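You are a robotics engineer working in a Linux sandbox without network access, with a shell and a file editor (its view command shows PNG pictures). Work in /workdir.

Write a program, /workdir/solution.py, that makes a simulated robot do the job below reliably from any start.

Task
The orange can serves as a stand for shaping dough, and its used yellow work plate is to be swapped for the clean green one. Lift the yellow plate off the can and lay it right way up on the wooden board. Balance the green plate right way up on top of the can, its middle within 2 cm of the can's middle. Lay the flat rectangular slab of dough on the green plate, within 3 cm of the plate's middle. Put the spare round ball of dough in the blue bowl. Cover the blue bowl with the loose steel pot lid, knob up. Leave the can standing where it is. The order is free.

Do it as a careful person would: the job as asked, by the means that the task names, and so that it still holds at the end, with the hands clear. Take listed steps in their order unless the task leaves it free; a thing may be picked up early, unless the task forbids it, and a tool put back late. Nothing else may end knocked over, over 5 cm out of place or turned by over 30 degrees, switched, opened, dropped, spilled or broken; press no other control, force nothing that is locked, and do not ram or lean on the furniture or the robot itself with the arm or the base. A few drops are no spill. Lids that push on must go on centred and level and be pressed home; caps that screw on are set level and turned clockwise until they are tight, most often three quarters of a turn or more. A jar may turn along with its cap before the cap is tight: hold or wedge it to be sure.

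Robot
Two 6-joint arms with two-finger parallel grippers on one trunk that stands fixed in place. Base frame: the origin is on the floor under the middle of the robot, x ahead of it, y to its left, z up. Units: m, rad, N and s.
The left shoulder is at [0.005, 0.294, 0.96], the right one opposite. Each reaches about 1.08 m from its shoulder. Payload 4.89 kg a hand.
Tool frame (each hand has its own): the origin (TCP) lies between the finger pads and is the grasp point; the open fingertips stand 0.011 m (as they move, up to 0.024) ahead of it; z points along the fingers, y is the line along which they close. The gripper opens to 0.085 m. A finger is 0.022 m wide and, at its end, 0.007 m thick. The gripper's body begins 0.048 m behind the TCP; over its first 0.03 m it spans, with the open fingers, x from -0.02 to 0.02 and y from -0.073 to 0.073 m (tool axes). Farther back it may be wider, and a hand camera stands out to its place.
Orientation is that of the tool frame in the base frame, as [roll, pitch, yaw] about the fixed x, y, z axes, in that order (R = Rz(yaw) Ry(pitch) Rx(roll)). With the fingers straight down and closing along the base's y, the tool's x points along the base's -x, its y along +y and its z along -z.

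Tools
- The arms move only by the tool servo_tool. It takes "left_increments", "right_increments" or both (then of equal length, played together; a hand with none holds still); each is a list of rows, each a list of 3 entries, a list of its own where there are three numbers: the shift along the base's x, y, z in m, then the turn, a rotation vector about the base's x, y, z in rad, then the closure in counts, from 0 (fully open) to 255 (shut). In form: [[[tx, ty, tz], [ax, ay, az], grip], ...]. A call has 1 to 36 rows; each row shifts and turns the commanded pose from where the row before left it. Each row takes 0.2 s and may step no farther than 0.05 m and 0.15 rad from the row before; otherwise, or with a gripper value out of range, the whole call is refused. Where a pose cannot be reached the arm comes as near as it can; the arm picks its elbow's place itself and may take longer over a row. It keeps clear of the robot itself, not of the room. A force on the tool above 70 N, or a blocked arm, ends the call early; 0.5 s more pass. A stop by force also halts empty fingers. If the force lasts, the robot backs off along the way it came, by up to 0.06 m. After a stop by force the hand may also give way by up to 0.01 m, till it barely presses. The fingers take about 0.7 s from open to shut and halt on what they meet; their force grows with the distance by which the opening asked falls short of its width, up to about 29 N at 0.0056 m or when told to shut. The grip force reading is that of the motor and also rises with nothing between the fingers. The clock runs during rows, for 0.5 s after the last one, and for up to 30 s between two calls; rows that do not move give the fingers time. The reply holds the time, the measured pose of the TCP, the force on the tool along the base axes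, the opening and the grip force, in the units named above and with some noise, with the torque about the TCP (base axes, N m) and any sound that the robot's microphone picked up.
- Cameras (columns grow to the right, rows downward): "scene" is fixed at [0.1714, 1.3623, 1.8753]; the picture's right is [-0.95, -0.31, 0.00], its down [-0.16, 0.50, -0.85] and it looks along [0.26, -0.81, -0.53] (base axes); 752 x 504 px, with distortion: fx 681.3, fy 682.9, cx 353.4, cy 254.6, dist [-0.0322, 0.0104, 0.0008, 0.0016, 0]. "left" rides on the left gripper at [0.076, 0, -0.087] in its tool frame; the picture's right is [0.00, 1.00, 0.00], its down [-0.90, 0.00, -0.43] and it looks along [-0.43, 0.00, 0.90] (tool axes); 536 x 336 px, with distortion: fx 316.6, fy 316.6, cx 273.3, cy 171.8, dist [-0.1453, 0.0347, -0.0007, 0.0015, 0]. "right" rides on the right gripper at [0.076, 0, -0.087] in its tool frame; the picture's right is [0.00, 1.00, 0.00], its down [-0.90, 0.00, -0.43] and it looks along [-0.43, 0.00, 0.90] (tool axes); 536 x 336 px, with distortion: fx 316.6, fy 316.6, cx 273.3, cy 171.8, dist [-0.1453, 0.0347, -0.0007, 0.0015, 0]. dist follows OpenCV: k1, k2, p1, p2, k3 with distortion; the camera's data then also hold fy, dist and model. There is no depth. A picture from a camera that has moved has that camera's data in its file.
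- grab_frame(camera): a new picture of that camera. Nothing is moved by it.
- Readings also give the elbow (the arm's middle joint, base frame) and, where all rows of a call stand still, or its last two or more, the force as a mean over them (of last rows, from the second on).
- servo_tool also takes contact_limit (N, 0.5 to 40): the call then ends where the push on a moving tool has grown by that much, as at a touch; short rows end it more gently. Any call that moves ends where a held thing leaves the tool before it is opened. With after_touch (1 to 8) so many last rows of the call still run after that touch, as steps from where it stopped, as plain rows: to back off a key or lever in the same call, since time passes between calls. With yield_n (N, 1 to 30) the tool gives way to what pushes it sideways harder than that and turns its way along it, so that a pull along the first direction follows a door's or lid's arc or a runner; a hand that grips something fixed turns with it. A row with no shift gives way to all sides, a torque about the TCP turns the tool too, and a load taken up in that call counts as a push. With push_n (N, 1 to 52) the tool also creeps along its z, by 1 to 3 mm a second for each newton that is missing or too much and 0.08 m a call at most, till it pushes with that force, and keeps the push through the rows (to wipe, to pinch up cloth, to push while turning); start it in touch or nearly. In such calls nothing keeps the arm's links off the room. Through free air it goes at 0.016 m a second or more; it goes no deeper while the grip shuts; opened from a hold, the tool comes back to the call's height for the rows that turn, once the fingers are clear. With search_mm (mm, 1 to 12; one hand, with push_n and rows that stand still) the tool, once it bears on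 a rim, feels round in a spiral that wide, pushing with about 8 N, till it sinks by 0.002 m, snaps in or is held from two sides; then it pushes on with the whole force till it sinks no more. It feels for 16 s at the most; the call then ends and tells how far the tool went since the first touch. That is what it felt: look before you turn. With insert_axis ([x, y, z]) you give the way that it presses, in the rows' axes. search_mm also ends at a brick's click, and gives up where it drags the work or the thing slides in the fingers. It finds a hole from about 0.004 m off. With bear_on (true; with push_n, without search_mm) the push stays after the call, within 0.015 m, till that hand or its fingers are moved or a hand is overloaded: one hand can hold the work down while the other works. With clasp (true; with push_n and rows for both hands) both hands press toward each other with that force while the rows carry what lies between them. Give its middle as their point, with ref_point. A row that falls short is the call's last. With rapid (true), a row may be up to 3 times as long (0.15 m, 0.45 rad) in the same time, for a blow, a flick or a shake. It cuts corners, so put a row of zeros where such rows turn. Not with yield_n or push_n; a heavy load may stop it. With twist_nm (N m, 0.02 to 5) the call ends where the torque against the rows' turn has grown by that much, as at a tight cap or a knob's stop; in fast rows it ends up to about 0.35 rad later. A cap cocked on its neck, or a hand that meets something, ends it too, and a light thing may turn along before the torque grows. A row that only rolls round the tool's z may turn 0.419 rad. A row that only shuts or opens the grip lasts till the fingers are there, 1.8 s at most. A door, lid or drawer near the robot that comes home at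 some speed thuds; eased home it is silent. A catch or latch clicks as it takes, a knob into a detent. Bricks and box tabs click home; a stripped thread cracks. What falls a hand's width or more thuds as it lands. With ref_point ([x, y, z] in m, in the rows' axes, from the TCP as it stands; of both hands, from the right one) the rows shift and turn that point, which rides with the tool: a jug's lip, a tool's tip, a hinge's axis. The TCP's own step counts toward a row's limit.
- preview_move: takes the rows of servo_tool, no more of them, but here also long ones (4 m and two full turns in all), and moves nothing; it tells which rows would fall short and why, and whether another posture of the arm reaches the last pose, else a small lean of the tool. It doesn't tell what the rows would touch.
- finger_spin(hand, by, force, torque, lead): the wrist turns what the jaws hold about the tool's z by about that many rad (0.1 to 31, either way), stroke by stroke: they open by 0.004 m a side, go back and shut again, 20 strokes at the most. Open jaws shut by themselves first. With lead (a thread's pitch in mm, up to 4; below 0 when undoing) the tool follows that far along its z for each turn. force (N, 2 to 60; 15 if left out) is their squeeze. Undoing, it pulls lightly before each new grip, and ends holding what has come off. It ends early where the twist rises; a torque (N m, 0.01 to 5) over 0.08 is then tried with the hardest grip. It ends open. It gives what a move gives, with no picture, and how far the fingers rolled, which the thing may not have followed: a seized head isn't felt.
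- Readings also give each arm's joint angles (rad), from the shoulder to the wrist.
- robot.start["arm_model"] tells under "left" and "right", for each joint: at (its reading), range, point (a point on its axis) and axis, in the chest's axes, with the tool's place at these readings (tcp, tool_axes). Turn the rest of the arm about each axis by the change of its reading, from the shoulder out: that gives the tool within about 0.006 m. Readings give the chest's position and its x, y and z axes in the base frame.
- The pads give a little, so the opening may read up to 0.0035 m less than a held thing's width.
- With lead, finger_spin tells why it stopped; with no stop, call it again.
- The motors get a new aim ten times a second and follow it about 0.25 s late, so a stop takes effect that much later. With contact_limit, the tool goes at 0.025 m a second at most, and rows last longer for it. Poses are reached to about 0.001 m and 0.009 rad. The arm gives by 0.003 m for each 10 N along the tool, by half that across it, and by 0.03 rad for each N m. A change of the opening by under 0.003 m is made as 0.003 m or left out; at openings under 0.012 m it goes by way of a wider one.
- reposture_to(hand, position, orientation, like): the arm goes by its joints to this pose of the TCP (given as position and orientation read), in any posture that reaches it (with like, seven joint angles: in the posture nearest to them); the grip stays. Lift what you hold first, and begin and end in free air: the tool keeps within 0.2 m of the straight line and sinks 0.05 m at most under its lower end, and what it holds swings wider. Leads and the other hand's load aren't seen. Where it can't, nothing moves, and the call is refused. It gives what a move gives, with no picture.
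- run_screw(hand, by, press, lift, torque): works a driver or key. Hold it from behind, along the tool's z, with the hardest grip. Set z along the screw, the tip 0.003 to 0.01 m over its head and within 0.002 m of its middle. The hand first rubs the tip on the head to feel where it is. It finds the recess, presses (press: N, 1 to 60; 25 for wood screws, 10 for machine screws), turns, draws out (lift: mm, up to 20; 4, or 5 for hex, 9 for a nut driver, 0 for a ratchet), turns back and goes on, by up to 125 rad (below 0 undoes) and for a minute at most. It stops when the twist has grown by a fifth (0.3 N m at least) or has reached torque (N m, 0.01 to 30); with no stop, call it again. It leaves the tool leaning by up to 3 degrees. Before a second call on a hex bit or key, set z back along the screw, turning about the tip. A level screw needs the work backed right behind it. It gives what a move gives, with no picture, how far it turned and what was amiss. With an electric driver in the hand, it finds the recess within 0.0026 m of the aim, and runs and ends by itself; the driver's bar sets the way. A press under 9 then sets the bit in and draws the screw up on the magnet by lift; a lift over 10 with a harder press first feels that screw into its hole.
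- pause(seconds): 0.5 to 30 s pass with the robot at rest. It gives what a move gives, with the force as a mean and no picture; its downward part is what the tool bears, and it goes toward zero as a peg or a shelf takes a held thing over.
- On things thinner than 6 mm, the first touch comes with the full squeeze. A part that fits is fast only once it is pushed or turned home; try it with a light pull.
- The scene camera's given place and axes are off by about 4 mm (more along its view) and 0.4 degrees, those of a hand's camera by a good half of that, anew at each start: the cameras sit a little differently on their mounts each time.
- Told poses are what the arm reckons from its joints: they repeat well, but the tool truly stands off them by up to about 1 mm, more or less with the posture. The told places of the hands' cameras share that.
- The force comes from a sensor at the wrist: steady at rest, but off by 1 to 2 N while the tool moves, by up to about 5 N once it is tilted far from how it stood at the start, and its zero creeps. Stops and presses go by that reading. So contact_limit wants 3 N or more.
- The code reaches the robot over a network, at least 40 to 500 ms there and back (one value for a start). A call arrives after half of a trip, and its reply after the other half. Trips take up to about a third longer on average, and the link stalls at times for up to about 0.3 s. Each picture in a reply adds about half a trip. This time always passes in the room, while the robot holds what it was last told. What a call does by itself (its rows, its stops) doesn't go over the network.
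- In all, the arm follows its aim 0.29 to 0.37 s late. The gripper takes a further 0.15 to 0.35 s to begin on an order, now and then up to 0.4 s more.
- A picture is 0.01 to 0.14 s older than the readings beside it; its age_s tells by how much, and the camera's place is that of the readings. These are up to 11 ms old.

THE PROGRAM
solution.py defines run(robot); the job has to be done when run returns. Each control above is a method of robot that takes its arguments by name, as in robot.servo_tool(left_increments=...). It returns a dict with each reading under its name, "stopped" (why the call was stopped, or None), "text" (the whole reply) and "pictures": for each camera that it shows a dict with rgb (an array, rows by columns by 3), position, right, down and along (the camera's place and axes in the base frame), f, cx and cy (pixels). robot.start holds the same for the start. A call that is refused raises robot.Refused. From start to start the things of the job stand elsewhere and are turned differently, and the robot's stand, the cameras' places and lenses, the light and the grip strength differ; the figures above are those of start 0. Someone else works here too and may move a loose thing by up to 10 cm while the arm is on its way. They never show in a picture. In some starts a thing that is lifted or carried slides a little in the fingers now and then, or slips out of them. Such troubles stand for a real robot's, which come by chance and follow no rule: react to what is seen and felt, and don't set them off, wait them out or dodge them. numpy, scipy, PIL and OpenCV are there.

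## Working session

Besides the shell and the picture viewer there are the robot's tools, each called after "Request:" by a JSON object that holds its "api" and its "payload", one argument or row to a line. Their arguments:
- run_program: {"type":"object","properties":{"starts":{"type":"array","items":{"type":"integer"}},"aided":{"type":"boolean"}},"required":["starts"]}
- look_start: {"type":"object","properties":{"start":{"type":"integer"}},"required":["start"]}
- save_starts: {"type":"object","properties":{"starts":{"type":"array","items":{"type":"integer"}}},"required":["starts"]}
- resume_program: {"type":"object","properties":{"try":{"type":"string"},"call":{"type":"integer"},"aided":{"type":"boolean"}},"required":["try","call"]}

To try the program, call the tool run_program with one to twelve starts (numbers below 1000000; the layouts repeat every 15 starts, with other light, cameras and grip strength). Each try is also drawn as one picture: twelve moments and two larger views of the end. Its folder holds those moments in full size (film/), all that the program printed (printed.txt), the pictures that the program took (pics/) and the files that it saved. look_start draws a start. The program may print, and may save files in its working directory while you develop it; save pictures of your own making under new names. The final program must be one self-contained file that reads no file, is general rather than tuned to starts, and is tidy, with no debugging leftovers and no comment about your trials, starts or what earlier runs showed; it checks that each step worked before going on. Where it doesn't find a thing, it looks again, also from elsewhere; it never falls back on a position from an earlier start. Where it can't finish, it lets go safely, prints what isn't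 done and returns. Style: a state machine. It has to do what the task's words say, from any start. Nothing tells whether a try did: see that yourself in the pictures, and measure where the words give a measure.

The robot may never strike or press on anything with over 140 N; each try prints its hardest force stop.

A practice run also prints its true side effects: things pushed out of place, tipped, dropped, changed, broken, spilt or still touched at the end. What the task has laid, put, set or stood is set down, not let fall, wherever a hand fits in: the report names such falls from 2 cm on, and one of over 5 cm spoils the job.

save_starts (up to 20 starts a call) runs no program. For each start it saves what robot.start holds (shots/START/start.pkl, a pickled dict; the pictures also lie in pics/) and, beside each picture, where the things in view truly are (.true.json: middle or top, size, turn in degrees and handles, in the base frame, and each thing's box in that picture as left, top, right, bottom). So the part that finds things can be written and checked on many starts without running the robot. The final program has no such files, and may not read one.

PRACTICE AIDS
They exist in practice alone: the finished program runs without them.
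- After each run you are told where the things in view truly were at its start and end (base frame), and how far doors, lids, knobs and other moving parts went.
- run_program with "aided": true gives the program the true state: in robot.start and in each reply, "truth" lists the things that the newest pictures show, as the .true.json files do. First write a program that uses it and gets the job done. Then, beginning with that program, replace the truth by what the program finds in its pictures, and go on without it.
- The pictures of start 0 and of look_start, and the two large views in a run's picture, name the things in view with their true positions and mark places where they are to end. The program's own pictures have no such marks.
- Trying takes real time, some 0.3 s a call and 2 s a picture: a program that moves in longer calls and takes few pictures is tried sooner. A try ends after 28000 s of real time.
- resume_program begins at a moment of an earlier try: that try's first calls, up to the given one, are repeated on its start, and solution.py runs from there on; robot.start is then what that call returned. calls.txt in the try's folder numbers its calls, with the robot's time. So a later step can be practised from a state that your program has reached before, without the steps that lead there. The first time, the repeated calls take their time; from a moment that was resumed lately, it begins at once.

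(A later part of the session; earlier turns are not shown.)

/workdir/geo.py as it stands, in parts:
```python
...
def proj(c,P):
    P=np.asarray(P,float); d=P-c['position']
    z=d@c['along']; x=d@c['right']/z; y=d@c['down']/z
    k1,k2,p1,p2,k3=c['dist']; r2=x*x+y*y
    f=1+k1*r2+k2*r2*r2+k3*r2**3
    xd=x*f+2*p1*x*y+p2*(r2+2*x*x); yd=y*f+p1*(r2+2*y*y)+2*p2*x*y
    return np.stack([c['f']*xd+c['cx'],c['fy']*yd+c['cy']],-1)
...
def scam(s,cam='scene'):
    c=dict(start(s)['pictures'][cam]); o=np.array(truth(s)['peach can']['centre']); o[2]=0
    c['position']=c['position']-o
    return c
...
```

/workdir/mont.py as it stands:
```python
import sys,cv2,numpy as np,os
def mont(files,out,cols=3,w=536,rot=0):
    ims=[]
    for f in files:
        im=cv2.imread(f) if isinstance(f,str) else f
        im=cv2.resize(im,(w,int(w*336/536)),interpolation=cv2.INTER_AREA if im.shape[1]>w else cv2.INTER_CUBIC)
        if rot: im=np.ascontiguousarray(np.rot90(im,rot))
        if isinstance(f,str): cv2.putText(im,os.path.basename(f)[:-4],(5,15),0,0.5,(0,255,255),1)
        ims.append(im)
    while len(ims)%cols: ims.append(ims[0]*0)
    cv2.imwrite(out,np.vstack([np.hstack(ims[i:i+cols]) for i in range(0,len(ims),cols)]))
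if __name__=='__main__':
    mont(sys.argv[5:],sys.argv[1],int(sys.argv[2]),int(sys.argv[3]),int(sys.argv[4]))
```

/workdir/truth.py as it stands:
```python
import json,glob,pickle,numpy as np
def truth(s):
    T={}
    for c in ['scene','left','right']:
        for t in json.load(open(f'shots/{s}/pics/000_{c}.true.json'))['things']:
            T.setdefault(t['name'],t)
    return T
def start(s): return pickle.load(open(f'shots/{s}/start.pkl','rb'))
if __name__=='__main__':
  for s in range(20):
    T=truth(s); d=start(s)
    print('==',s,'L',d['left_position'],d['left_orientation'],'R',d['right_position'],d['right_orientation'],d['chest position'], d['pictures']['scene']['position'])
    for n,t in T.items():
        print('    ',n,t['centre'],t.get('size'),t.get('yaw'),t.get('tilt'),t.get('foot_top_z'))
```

```bash
cd /workdir; cut -c1-260 runs/003_start0/printed.txt | head -90
```

```text
left t 38.7 p [0.4229, 0.2495, 0.9933] want [0.4  0.38 1.15] F [-0.6, -1.3, 0.0] M [0.05, 0.01, 0.16] w 0.0127 ff 0.1 stop None pics []
left t 42.6 p [0.4009, 0.4206, 1.2001] want [0.4  0.42 1.2 ] F [0.1, 0.4, -0.2] M [-0.05, 0.01, 0.0] w 0.0853 ff 0.1 stop None pics []
right t 46.5 p [0.4293, -0.2004, 1.0607] want [ 0.43 -0.2   1.06] F [2.5, 1.4, 1.5] M [-0.02, 0.31, -0.24] w 0.0289 ff 0.0 stop None pics []
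right t 48.0 p [0.4749, -0.1996, 0.9887] want [ 0.4752 -0.2     0.9891] F [2.5, 1.7, 1.1] M [-0.04, 0.27, -0.25] w 0.0289 ff 0.1 stop None pics []
right t 49.5 p [0.5127, -0.2001, 0.9733] want [ 0.512  -0.2     0.9735] F [2.2, 1.3, 1.1] M [-0.01, 0.25, -0.22] w 0.0289 ff 0.1 stop None pics []
right t 51.4 p [0.5129, -0.2002, 0.9738] want None F [3.3, 1.6, 3.3] M [-0.11, 0.17, -0.17] w 0.0049 ff 27.2 stop None pics []
    bread plate {'centre': [0.6, -0.2, 0.964], 'yaw': -90.0, 'tilt': 0, 'foot_top_z': [0.952, 0.976]}
    soup bowl {'centre': [0.6, -0.2, 0.931], 'yaw': -90.0, 'tilt': 0, 'foot_top_z': [0.9, 0.962]}
right t 53.8 p [0.5111, -0.2005, 1.0638] want [ 0.512  -0.2     1.0635] F [2.9, 1.0, -2.1] M [0.01, 0.39, -0.18] w 0.0049 ff 26.6 stop None pics []
    bread plate {'centre': [0.598, -0.2, 1.053], 'yaw': -90.0, 'tilt': 1, 'foot_top_z': [1.041, 1.066]}
    soup bowl {'centre': [0.6, -0.2, 0.931], 'yaw': -90.0, 'tilt': 0, 'foot_top_z': [0.9, 0.961]}
right t 56.6 p [0.5426, 0.0301, 1.0593] want [0.542 0.03  1.06 ] F [3.0, 1.3, -1.4] M [-0.01, 0.5, -0.21] w 0.0049 ff 26.2 stop None pics []
    bread plate {'centre': [0.63, 0.03, 1.049], 'yaw': -90.0, 'tilt': 1, 'foot_top_z': [1.036, 1.062]}
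    peach can {'centre': [0.63, 0.03, 0.957], 'yaw': -90.0, 'tilt': 0, 'foot_top_z': [0.9, 1.015]}
right t 59.1 p [0.5418, 0.0305, 1.036] want [0.542 0.03  1.03 ] F [3.3, 1.4, -0.1] M [-0.06, 0.42, -0.27] w 0.0049 ff 26.6 stop stopped in row 8 (right hand): the force on the tool changed by as much as was asked; the commanded pose now lies on the row's line,
    bread plate {'centre': [0.629, 0.03, 1.027], 'yaw': -90.0, 'tilt': 0, 'foot_top_z': [1.014, 1.039]}
    peach can {'centre': [0.63, 0.03, 0.957], 'yaw': -90.0, 'tilt': 0, 'foot_top_z': [0.9, 1.015]}
right t 61.2 p [0.5417, 0.0305, 1.036] want None F [2.7, 1.1, 1.3] M [0.01, 0.31, -0.18] w 0.0181 ff 0.0 stop None pics []
right t 63.0 p [0.4961, 0.0305, 1.0554] want [0.4957 0.0305 1.0555] F [3.8, 1.4, 0.6] M [0.0, 0.28, -0.23] w 0.0181 ff 0.1 stop None pics []
    bread plate {'centre': [0.629, 0.03, 1.026], 'yaw': -90.0, 'tilt': 0, 'foot_top_z': [1.015, 1.038]}
    peach can {'centre': [0.63, 0.03, 0.957], 'yaw': -90.0, 'tilt': 0, 'foot_top_z': [0.9, 1.015]}
right t 64.8 p [0.4796, -0.1008, 1.1492] want [ 0.48 -0.1   1.15] F [3.0, 1.5, 0.3] M [-0.02, 0.21, -0.25] w 0.0181 ff 0.2 stop None pics []
right t 68.8 p [0.5497, -0.1495, 1.1501] want [ 0.55 -0.15  1.15] F [-0.2, 0.7, 0.4] M [-0.1, -0.02, 0.01] w 0.0853 ff 0.1 stop None pics []
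right t 70.5 p [0.7009, -0.1704, 1.0999] want [ 0.7  -0.17  1.1 ] F [1.0, 0.4, 0.9] M [-0.04, 0.15, -0.02] w 0.0853 ff 0.1 stop None pics []
right t 72.1 p [0.8068, -0.0969, 1.037] want [ 0.807 -0.097  1.037] F [0.5, 0.1, 0.7] M [-0.01, 0.06, 0.02] w 0.0853 ff 0.0 stop None pics []
    dough ball {'centre': [0.807, -0.077, 0.917], 'yaw': -91.0, 'tilt': 13, 'foot_top_z': [0.89, 0.943]}
right t 73.4 p [0.8064, -0.0766, 0.9772] want [ 0.807 -0.077  0.977] F [0.5, 0.7, 1.1] M [-0.1, 0.1, 0.0] w 0.0853 ff 0.1 stop None pics []
    dough ball {'centre': [0.807, -0.077, 0.917], 'yaw': -91.0, 'tilt': 13, 'foot_top_z': [0.89, 0.943]}
right t 75.5 p [0.8069, -0.0776, 0.9222] want [ 0.807 -0.077  0.922] F [0.3, 0.7, 0.9] M [-0.09, 0.04, -0.01] w 0.0853 ff 0.1 stop None pics []
    dough ball {'centre': [0.807, -0.077, 0.917], 'yaw': -91.0, 'tilt': 13, 'foot_top_z': [0.89, 0.943]}
right t 77.8 p [0.807, -0.0776, 0.9225] want None F [0.8, 0.6, 1.0] M [-0.08, 0.13, 0.01] w 0.0659 ff 0.0 stop None pics []
0.066 58
    dough ball {'centre': [0.807, -0.077, 0.917], 'yaw': -91.0, 'tilt': 13, 'foot_top_z': [0.89, 0.943]}
right t 79.5 p [0.807, -0.0776, 0.9225] want None F [0.4, 0.7, 1.0] M [-0.09, 0.08, 0.0] w 0.0621 ff 0.0 stop None pics []
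0.062 70
    dough ball {'centre': [0.807, -0.077, 0.917], 'yaw': -91.0, 'tilt': 13, 'foot_top_z': [0.89, 0.943]}
right t 81.3 p [0.807, -0.0776, 0.9225] want None F [0.3, 0.6, 1.0] M [-0.08, 0.07, 0.01] w 0.0581 ff 0.0 stop None pics []
0.058 82
    dough ball {'centre': [0.807, -0.078, 0.917], 'yaw': -91.0, 'tilt': 13, 'foot_top_z': [0.89, 0.943]}
right t 82.8 p [0.807, -0.0776, 0.9225] want None F [0.5, 1.1, 1.1] M [-0.12, 0.1, 0.0] w 0.0543 ff 0.4 stop None pics []
0.054 94
    dough ball {'centre': [0.807, -0.079, 0.917], 'yaw': -92.0, 'tilt': 13, 'foot_top_z': [0.89, 0.943]}
right t 84.8 p [0.807, -0.0775, 0.9226] want None F [0.5, 0.8, 1.1] M [-0.14, 0.07, 0.0] w 0.0505 ff 0.3 stop stopped in row 3 (right hand): the held thing left the tool; the commanded pose is now the measured one pics []
0.05 106
    dough ball {'centre': [0.807, -0.08, 0.917], 'yaw': -95.0, 'tilt': 14, 'foot_top_z': [0.89, 0.944]}
right t 86.6 p [0.807, -0.0771, 0.9231] want None F [0.2, 1.2, 3.3] M [-0.1, 0.06, -0.01] w 0.0467 ff 2.2 stop None pics []
0.046 117
    dough ball {'centre': [0.807, -0.08, 0.917], 'yaw': -96.0, 'tilt': 15, 'foot_top_z': [0.89, 0.944]}
right t 88.7 p [0.8068, -0.0775, 0.923] want None F [-0.1, -0.3, 2.5] M [-0.05, 0.07, 0.0] w 0.0464 ff 12.4 stop stopped in row 3 (right hand): the held thing left the tool; the commanded pose is now the measured one pics []
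0.042 129
    dough ball {'centre': [0.805, -0.081, 0.918], 'yaw': -99.0, 'tilt': 17, 'foot_top_z': [0.889, 0.947]}
right t 91.1 p [0.8069, -0.0777, 1.017] want [ 0.807 -0.077  1.017] F [0.5, 0.3, -0.5] M [-0.04, 0.08, 0.0] w 0.0408 ff 4.1 stop None pics []
    dough ball {'centre': [0.806, -0.081, 1.011], 'yaw': -99.0, 'tilt': 18, 'foot_top_z': [0.982, 1.04]}
right t 93.1 p [0.6838, -0.1435, 1.018] want [ 0.6  -0.2   1.02] F [0.5, 0.4, -0.4] M [-0.06, 0.06, 0.0] w 0.0408 ff 3.4 stop stopped in row 6 (right hand): the arm was blocked (forearm on something outside); the commanded pose is now the measured one pics []
    dough ball {'centre': [0.682, -0.147, 1.012], 'yaw': -109.0, 'tilt': 17, 'foot_top_z': [0.984, 1.04]}
    soup bowl {'centre': [0.6, -0.2, 0.931], 'yaw': -90.0, 'tilt': 0, 'foot_top_z': [0.9, 0.961]}
right t 94.7 p [0.6535, -0.1552, 0.9971] want [ 0.6  -0.2   0.95] F [0.7, 0.5, 0.0] M [-0.05, 0.1, 0.0] w 0.0408 ff 3.5 stop stopped in row 5 (right hand): the arm was blocked (forearm on something outside); the commanded pose is now the measured one pics []
right t 96.5 p [0.6445, -0.1619, 0.984] want [ 0.6  -0.2   0.92] F [-0.1, 0.5, -0.6] M [-0.07, -0.01, 0.0] w 0.0405 ff 3.2 stop stopped in row 6 (right hand): the force on the tool changed by as much as was asked; the commanded pose now lies on the row's line,
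    dough ball {'centre': [0.643, -0.165, 0.98], 'yaw': -112.0, 'tilt': 17, 'foot_top_z': [0.953, 1.008]}
    soup bowl {'centre': [0.6, -0.2, 0.931], 'yaw': -90.0, 'tilt': 0, 'foot_top_z': [0.9, 0.961]}
right t 98.3 p [0.6457, -0.1625, 0.9842] want None F [0.0, -0.2, 0.3] M [-0.04, 0.0, 0.0] w 0.0524 ff 0.5 stop None pics []
    dough ball {'centre': [0.64, -0.165, 0.976], 'yaw': -112.0, 'tilt': 13, 'foot_top_z': [0.952, 1.001]}
    soup bowl {'centre': [0.6, -0.2, 0.931], 'yaw': -90.0, 'tilt': 0, 'foot_top_z': [0.9, 0.961]}
right t 100.3 p [0.6269, -0.1565, 0.998] want [ 0.6  -0.2   1.05] F [0.5, -0.2, 0.5] M [0.03, 0.07, 0.01] w 0.0521 ff 0.1 stop stopped in row 4 (right hand): the arm was blocked (forearm on something outside); the commanded pose is now the measured one pics []
    dough ball {'centre': [0.588, -0.199, 0.921], 'yaw': -28.0, 'tilt': 165, 'foot_top_z': [0.895, 0.947]}
    soup bowl {'centre': [0.6, -0.2, 0.931], 'yaw': -90.0, 'tilt': 0, 'foot_top_z': [0.9, 0.961]}
right t 102.8 p [0.6503, -0.1548, 1.0047] want [ 0.753 -0.23   1.029] F [0.1, 0.3, -0.1] M [-0.03, 0.0, 0.01] w 0.0791 ff 0.1 stop stopped in row 6 (right hand): the arm was blocked (forearm on something outside); the commanded pose is now the measured one pic
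    dough slab {'centre': [0.753, -0.23, 0.909], 'yaw': 95.0, 'tilt': 0, 'foot_top_z': [0.9, 0.918]}
right t 104.9 p [0.6545, -0.1454, 1.0032] want [ 0.753 -0.23   0.969] F [0.4, -0.6, 0.4] M [0.08, 0.06, 0.0] w 0.0791 ff 0.0 stop stopped in row 3 (right hand): the arm was blocked (forearm on something outside); the commanded pose is now the measured one pics
right t 107.4 p [0.6671, -0.1421, 0.9929] want [ 0.753 -0.23   0.925] F [0.8, -0.2, 0.1] M [0.02, 0.12, -0.01] w 0.0791 ff 0.1 stop stopped in row 5 (right hand): the arm was blocked (forearm on something outside); the commanded pose is now the measured one pi
right t 109.3 p [0.6671, -0.142, 0.9929] want None F [0.4, -0.1, 0.2] M [0.02, 0.06, 0.0] w 0.0621 ff 0.0 stop None pics []
0.062 70
    dough slab {'centre': [0.753, -0.23, 0.909], 'yaw': 95.0, 'tilt': 0, 'foot_top_z': [0.9, 0.918]}
right t 110.8 p [0.6671, -0.142, 0.993] want None F [0.5, -0.1, 0.1] M [0.02, 0.07, 0.0] w 0.0581 ff 0.0 stop None pics []
0.058 82
    dough slab {'centre': [0.753, -0.23, 0.909], 'yaw': 95.0, 'tilt': 0, 'foot_top_z': [0.9, 0.918]}
right t 112.4 p [0.6671, -0.142, 0.9929] want None F [0.5, -0.3, 0.6] M [0.04, 0.08, 0.01] w 0.054 ff 0.0 stop None pics []
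0.054 94
    dough slab {'centre': [0.753, -0.23, 0.909], 'yaw': 95.0, 'tilt': 0, 'foot_top_z': [0.9, 0.918]}
right t 114.1 p [0.6671, -0.142, 0.993] want None F [0.5, 0.2, 0.5] M [-0.03, 0.08, 0.0] w 0.05 ff 0.2 stop None pics []
0.05 106
    dough slab {'centre': [0.753, -0.23, 0.909], 'yaw': 95.0, 'tilt': 0, 'foot_top_z': [0.9, 0.918]}
right t 115.6 p [0.6671, -0.142, 0.993] want None F [0.3, 0.0, 0.2] M [0.0, 0.04, 0.0] w 0.0459 ff 0.1 stop None pics []
0.046 117
    dough slab {'centre': [0.753, -0.23, 0.909], 'yaw': 95.0, 'tilt': 0, 'foot_top_z': [0.9, 0.918]}
right t 117.2 p [0.6671, -0.142, 0.9929] want None F [0.6, -0.4, 0.6] M [0.06, 0.08, 0.0] w 0.0421 ff 0.1 stop None pics []
0.042 129
    dough slab {'centre': [0.753, -0.23, 0.909], 'yaw': 95.0, 'tilt': 0, 'foot_top_z': [0.9, 0.918]}
right t 118.9 p [0.6671, -0.142, 0.9929] want None F [0.6, -0.3, 0.4] M [0.05, 0.09, 0.01] w 0.0381 ff 0.0 stop None pics []
0.038 141
```

View /workdir/runs/003_start0/film.png

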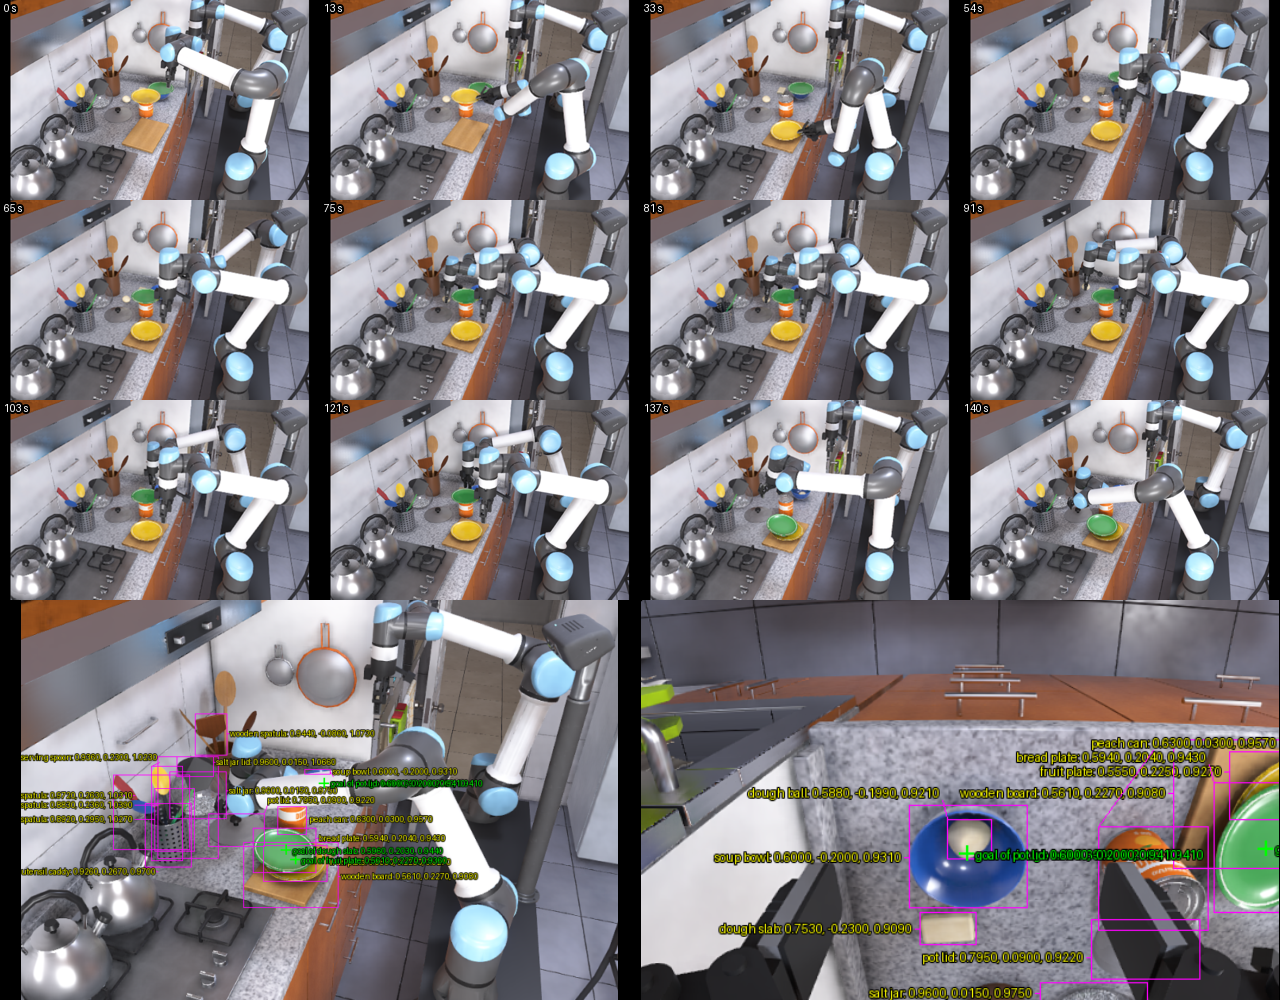

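```bash
cd /workdir/runs/003_start0; ls pics/*.png | tr '\n' ' '; python3 -c "
import pickle,glob,sys,cv2
sys.path.insert(0,'/workdir')
from mont import mont
ims=[]
for n in ['top',8,9,10,11,13,14,18,27,28,30,3]:
    try: r=pickle.load(open(f'snap_{n}.pkl','rb'))
    except Exception as e: print(e); continue
    c=list(r['pictures'].values())[0]; im=c['rgb'][...,::-1].copy(); cv2.putText(im,str(n),(5,15),0,0.5,(0,255,255),1); ims.append(im)
mont(ims,'/workdir/view/m.png',3,600)
"; ls *.pkl
```

```text
pics/040_right.png pics/042_right.png pics/047_right.png pics/049_right.png pics/052_right.png pics/055_right.png pics/059_right.png pics/062_right.png pics/064_right.png pics/066_right.png pics/069_right.png pics/070_scene.png pics/080_right.png pics/082_right.png pics/083_scene.png pics/085_right.png pics/089_right.png pics/092_right.png pics/095_right.png pics/097_right.png pics/099_right.png pics/110_right.png pics/111_scene.png pics/113_right.png pics/115_right.png pics/119_right.png pics/123_left.png pics/125_left.png pics/126_scene.png pics/128_left.png snap_1.pkl
snap_10.pkl
snap_11.pkl
snap_12.pkl
snap_13.pkl
snap_14.pkl
snap_15.pkl
snap_16.pkl
snap_17.pkl
snap_18.pkl
snap_19.pkl
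snap_2.pkl
snap_20.pkl
snap_21.pkl
snap_22.pkl
snap_23.pkl
snap_24.pkl
snap_25.pkl
snap_26.pkl
snap_27.pkl
snap_28.pkl
snap_29.pkl
snap_3.pkl
snap_30.pkl
snap_4.pkl
snap_5.pkl
snap_6.pkl
snap_8.pkl
snap_9.pkl
snap_top.pkl
```

View /workdir/view/m.png

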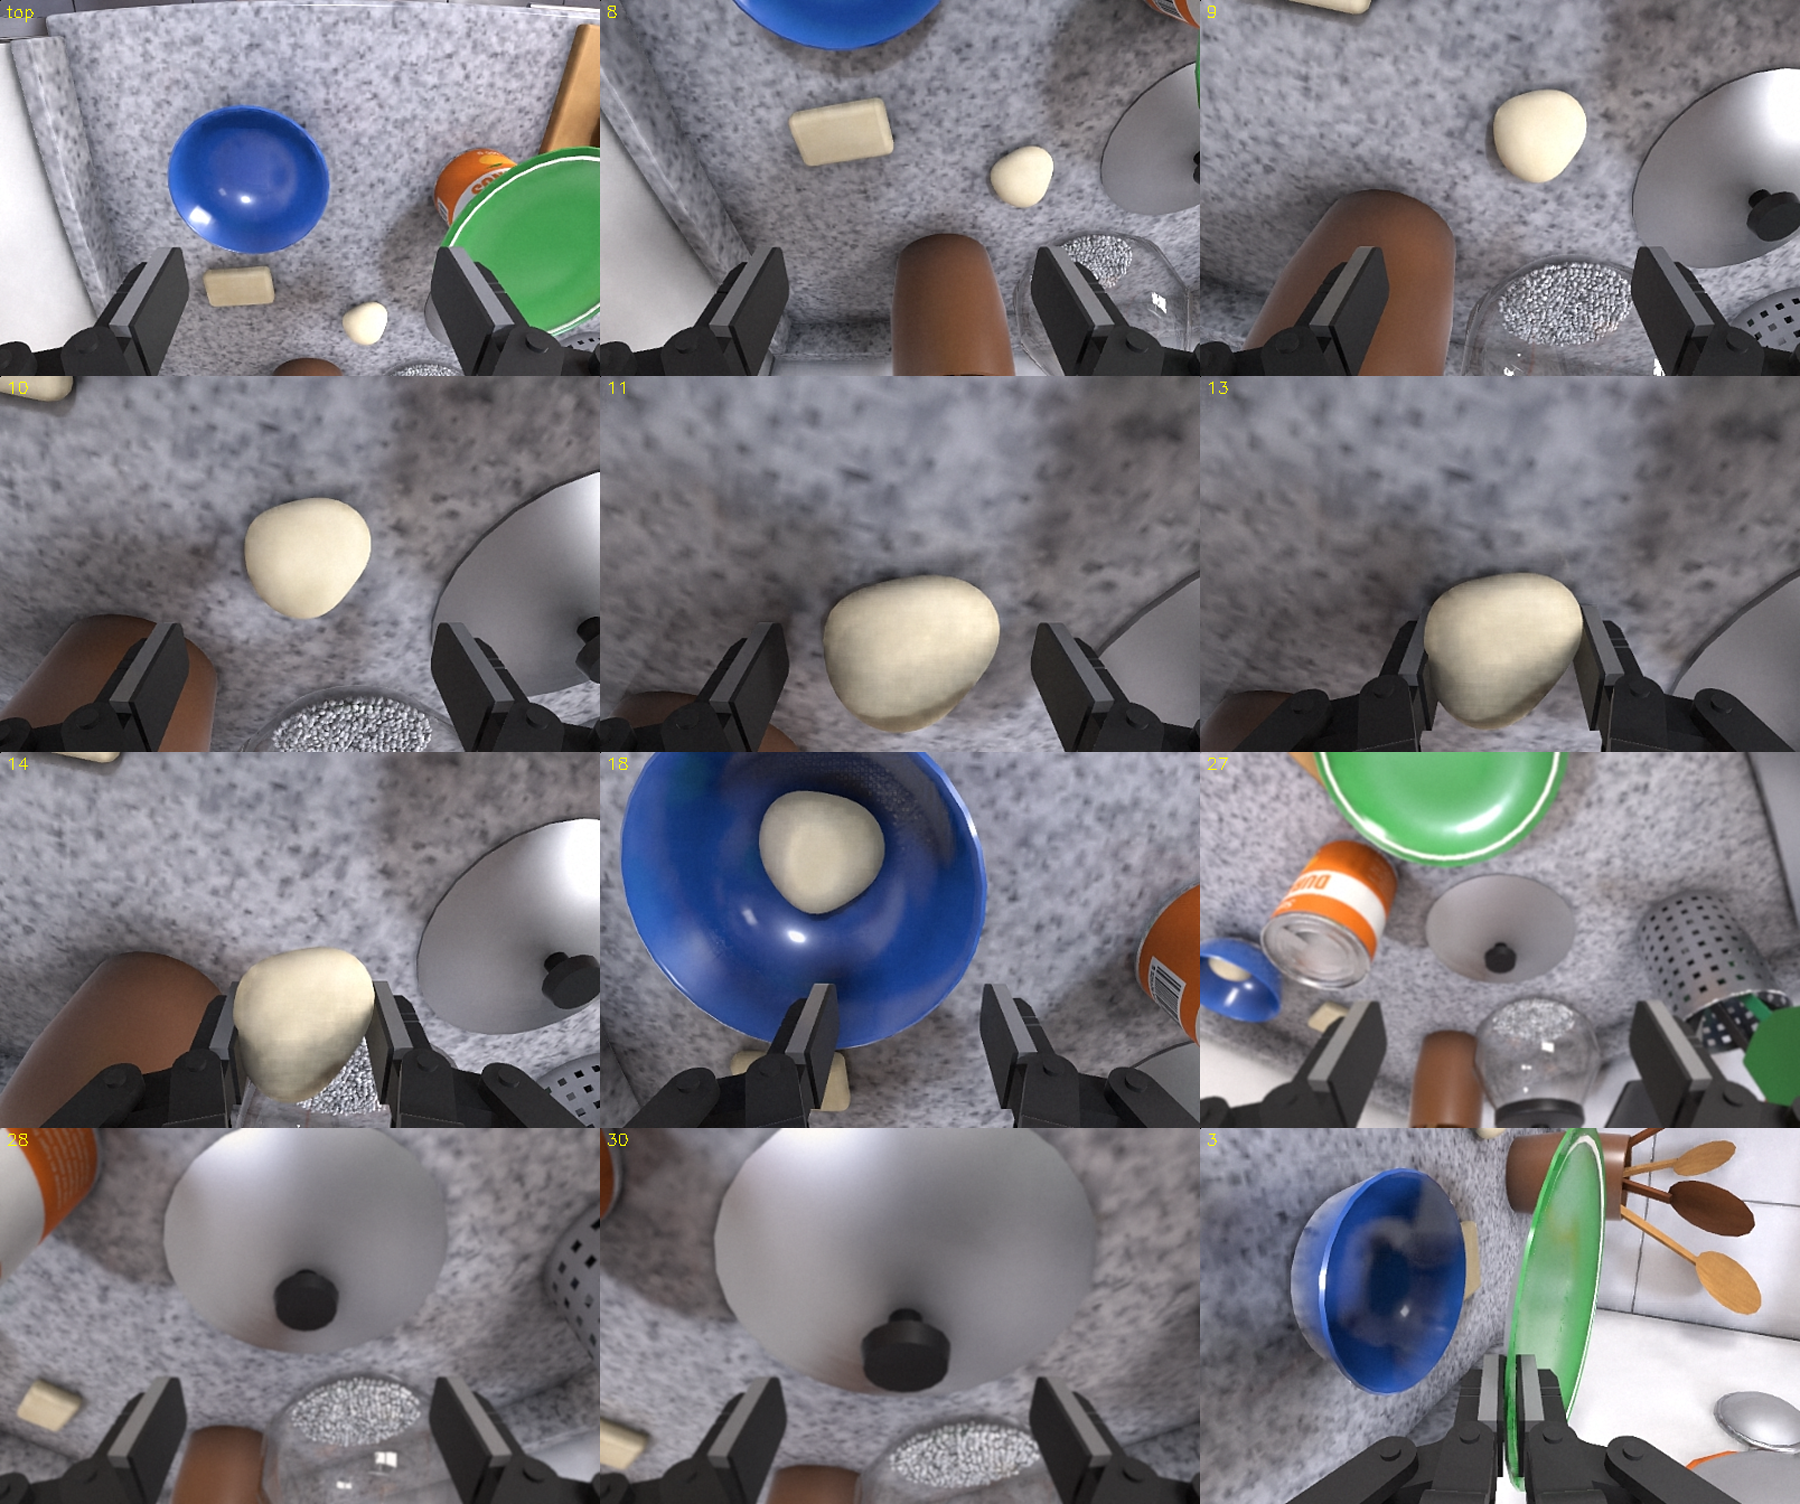

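```bash
cd /workdir; cat > tmp1.py <<'E'
from geo import *
def snap(run,n,off=(0.63,0.03,0)):
    r=pickle.load(open(f'runs/{run}/snap_{n}.pkl','rb')); c=dict(list(r['pictures'].values())[0]); c['position']=c['position']-np.array(off); return c
def ortho(c,ax,val,a,b,res=0.001,grid=0.05):
    # a,b: (axis,start,stop) rows, cols
    A,B=np.meshgrid(np.arange(a[1],a[2],res*np.sign(a[2]-a[1])),np.arange(b[1],b[2],res*np.sign(b[2]-b[1])),indexing='ij')
    P=np.zeros(A.shape+(3,)); P[...,ax]=val; P[...,a[0]]=A; P[...,b[0]]=B
    d=P-c['position']; z=d@c['along']; ok=(z>0)&(np.hypot(d@c['right'],d@c['down'])<1.3*z)
    uv=proj(c,P).astype('f4'); uv[~ok]=-10
    im=cv2.remap(c['rgb'][...,::-1],uv[...,0],uv[...,1],2)
    for x in np.arange(np.ceil(min(a[1:])/grid)*grid,max(a[1:]),grid):
        r=int(round(abs(x-a[1])/res)); cv2.line(im,(0,r),(im.shape[1],r),(0,255,255),1); cv2.putText(im,'%.2f'%x,(0,r),0,0.4,(0,0,255),1)
    for y in np.arange(np.ceil(min(b[1:])/grid)*grid,max(b[1:]),grid):
        r=int(round(abs(y-b[1])/res)); cv2.line(im,(r,0),(r,im.shape[0]),(0,255,255),1); cv2.putText(im,'%.2f'%y,(r,15),0,0.4,(0,0,255),1)
    return im
if __name__=='__main__':
    ims=[]
    for c in [snap('003_start0','top'),scam(1,'right'),scam(7,'right'),scam(12,'right')]:
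        ims.append(np.vstack([ortho(c,2,z,(0,0.2,-0.3),(1,-0.2,-0.6)) for z in (0.9,0.95)]))
    cv2.imwrite('view/o.png',np.hstack(ims))
    ims=[ortho(scam(s),1,-0.43,(2,1.75,0.85),(0,0.5,-0.35),0.002,0.1) for s in (0,12,11,16)]
    cv2.imwrite('view/o2.png',np.hstack(ims))
E
python3 tmp1.py
```

```text
(no output)
```

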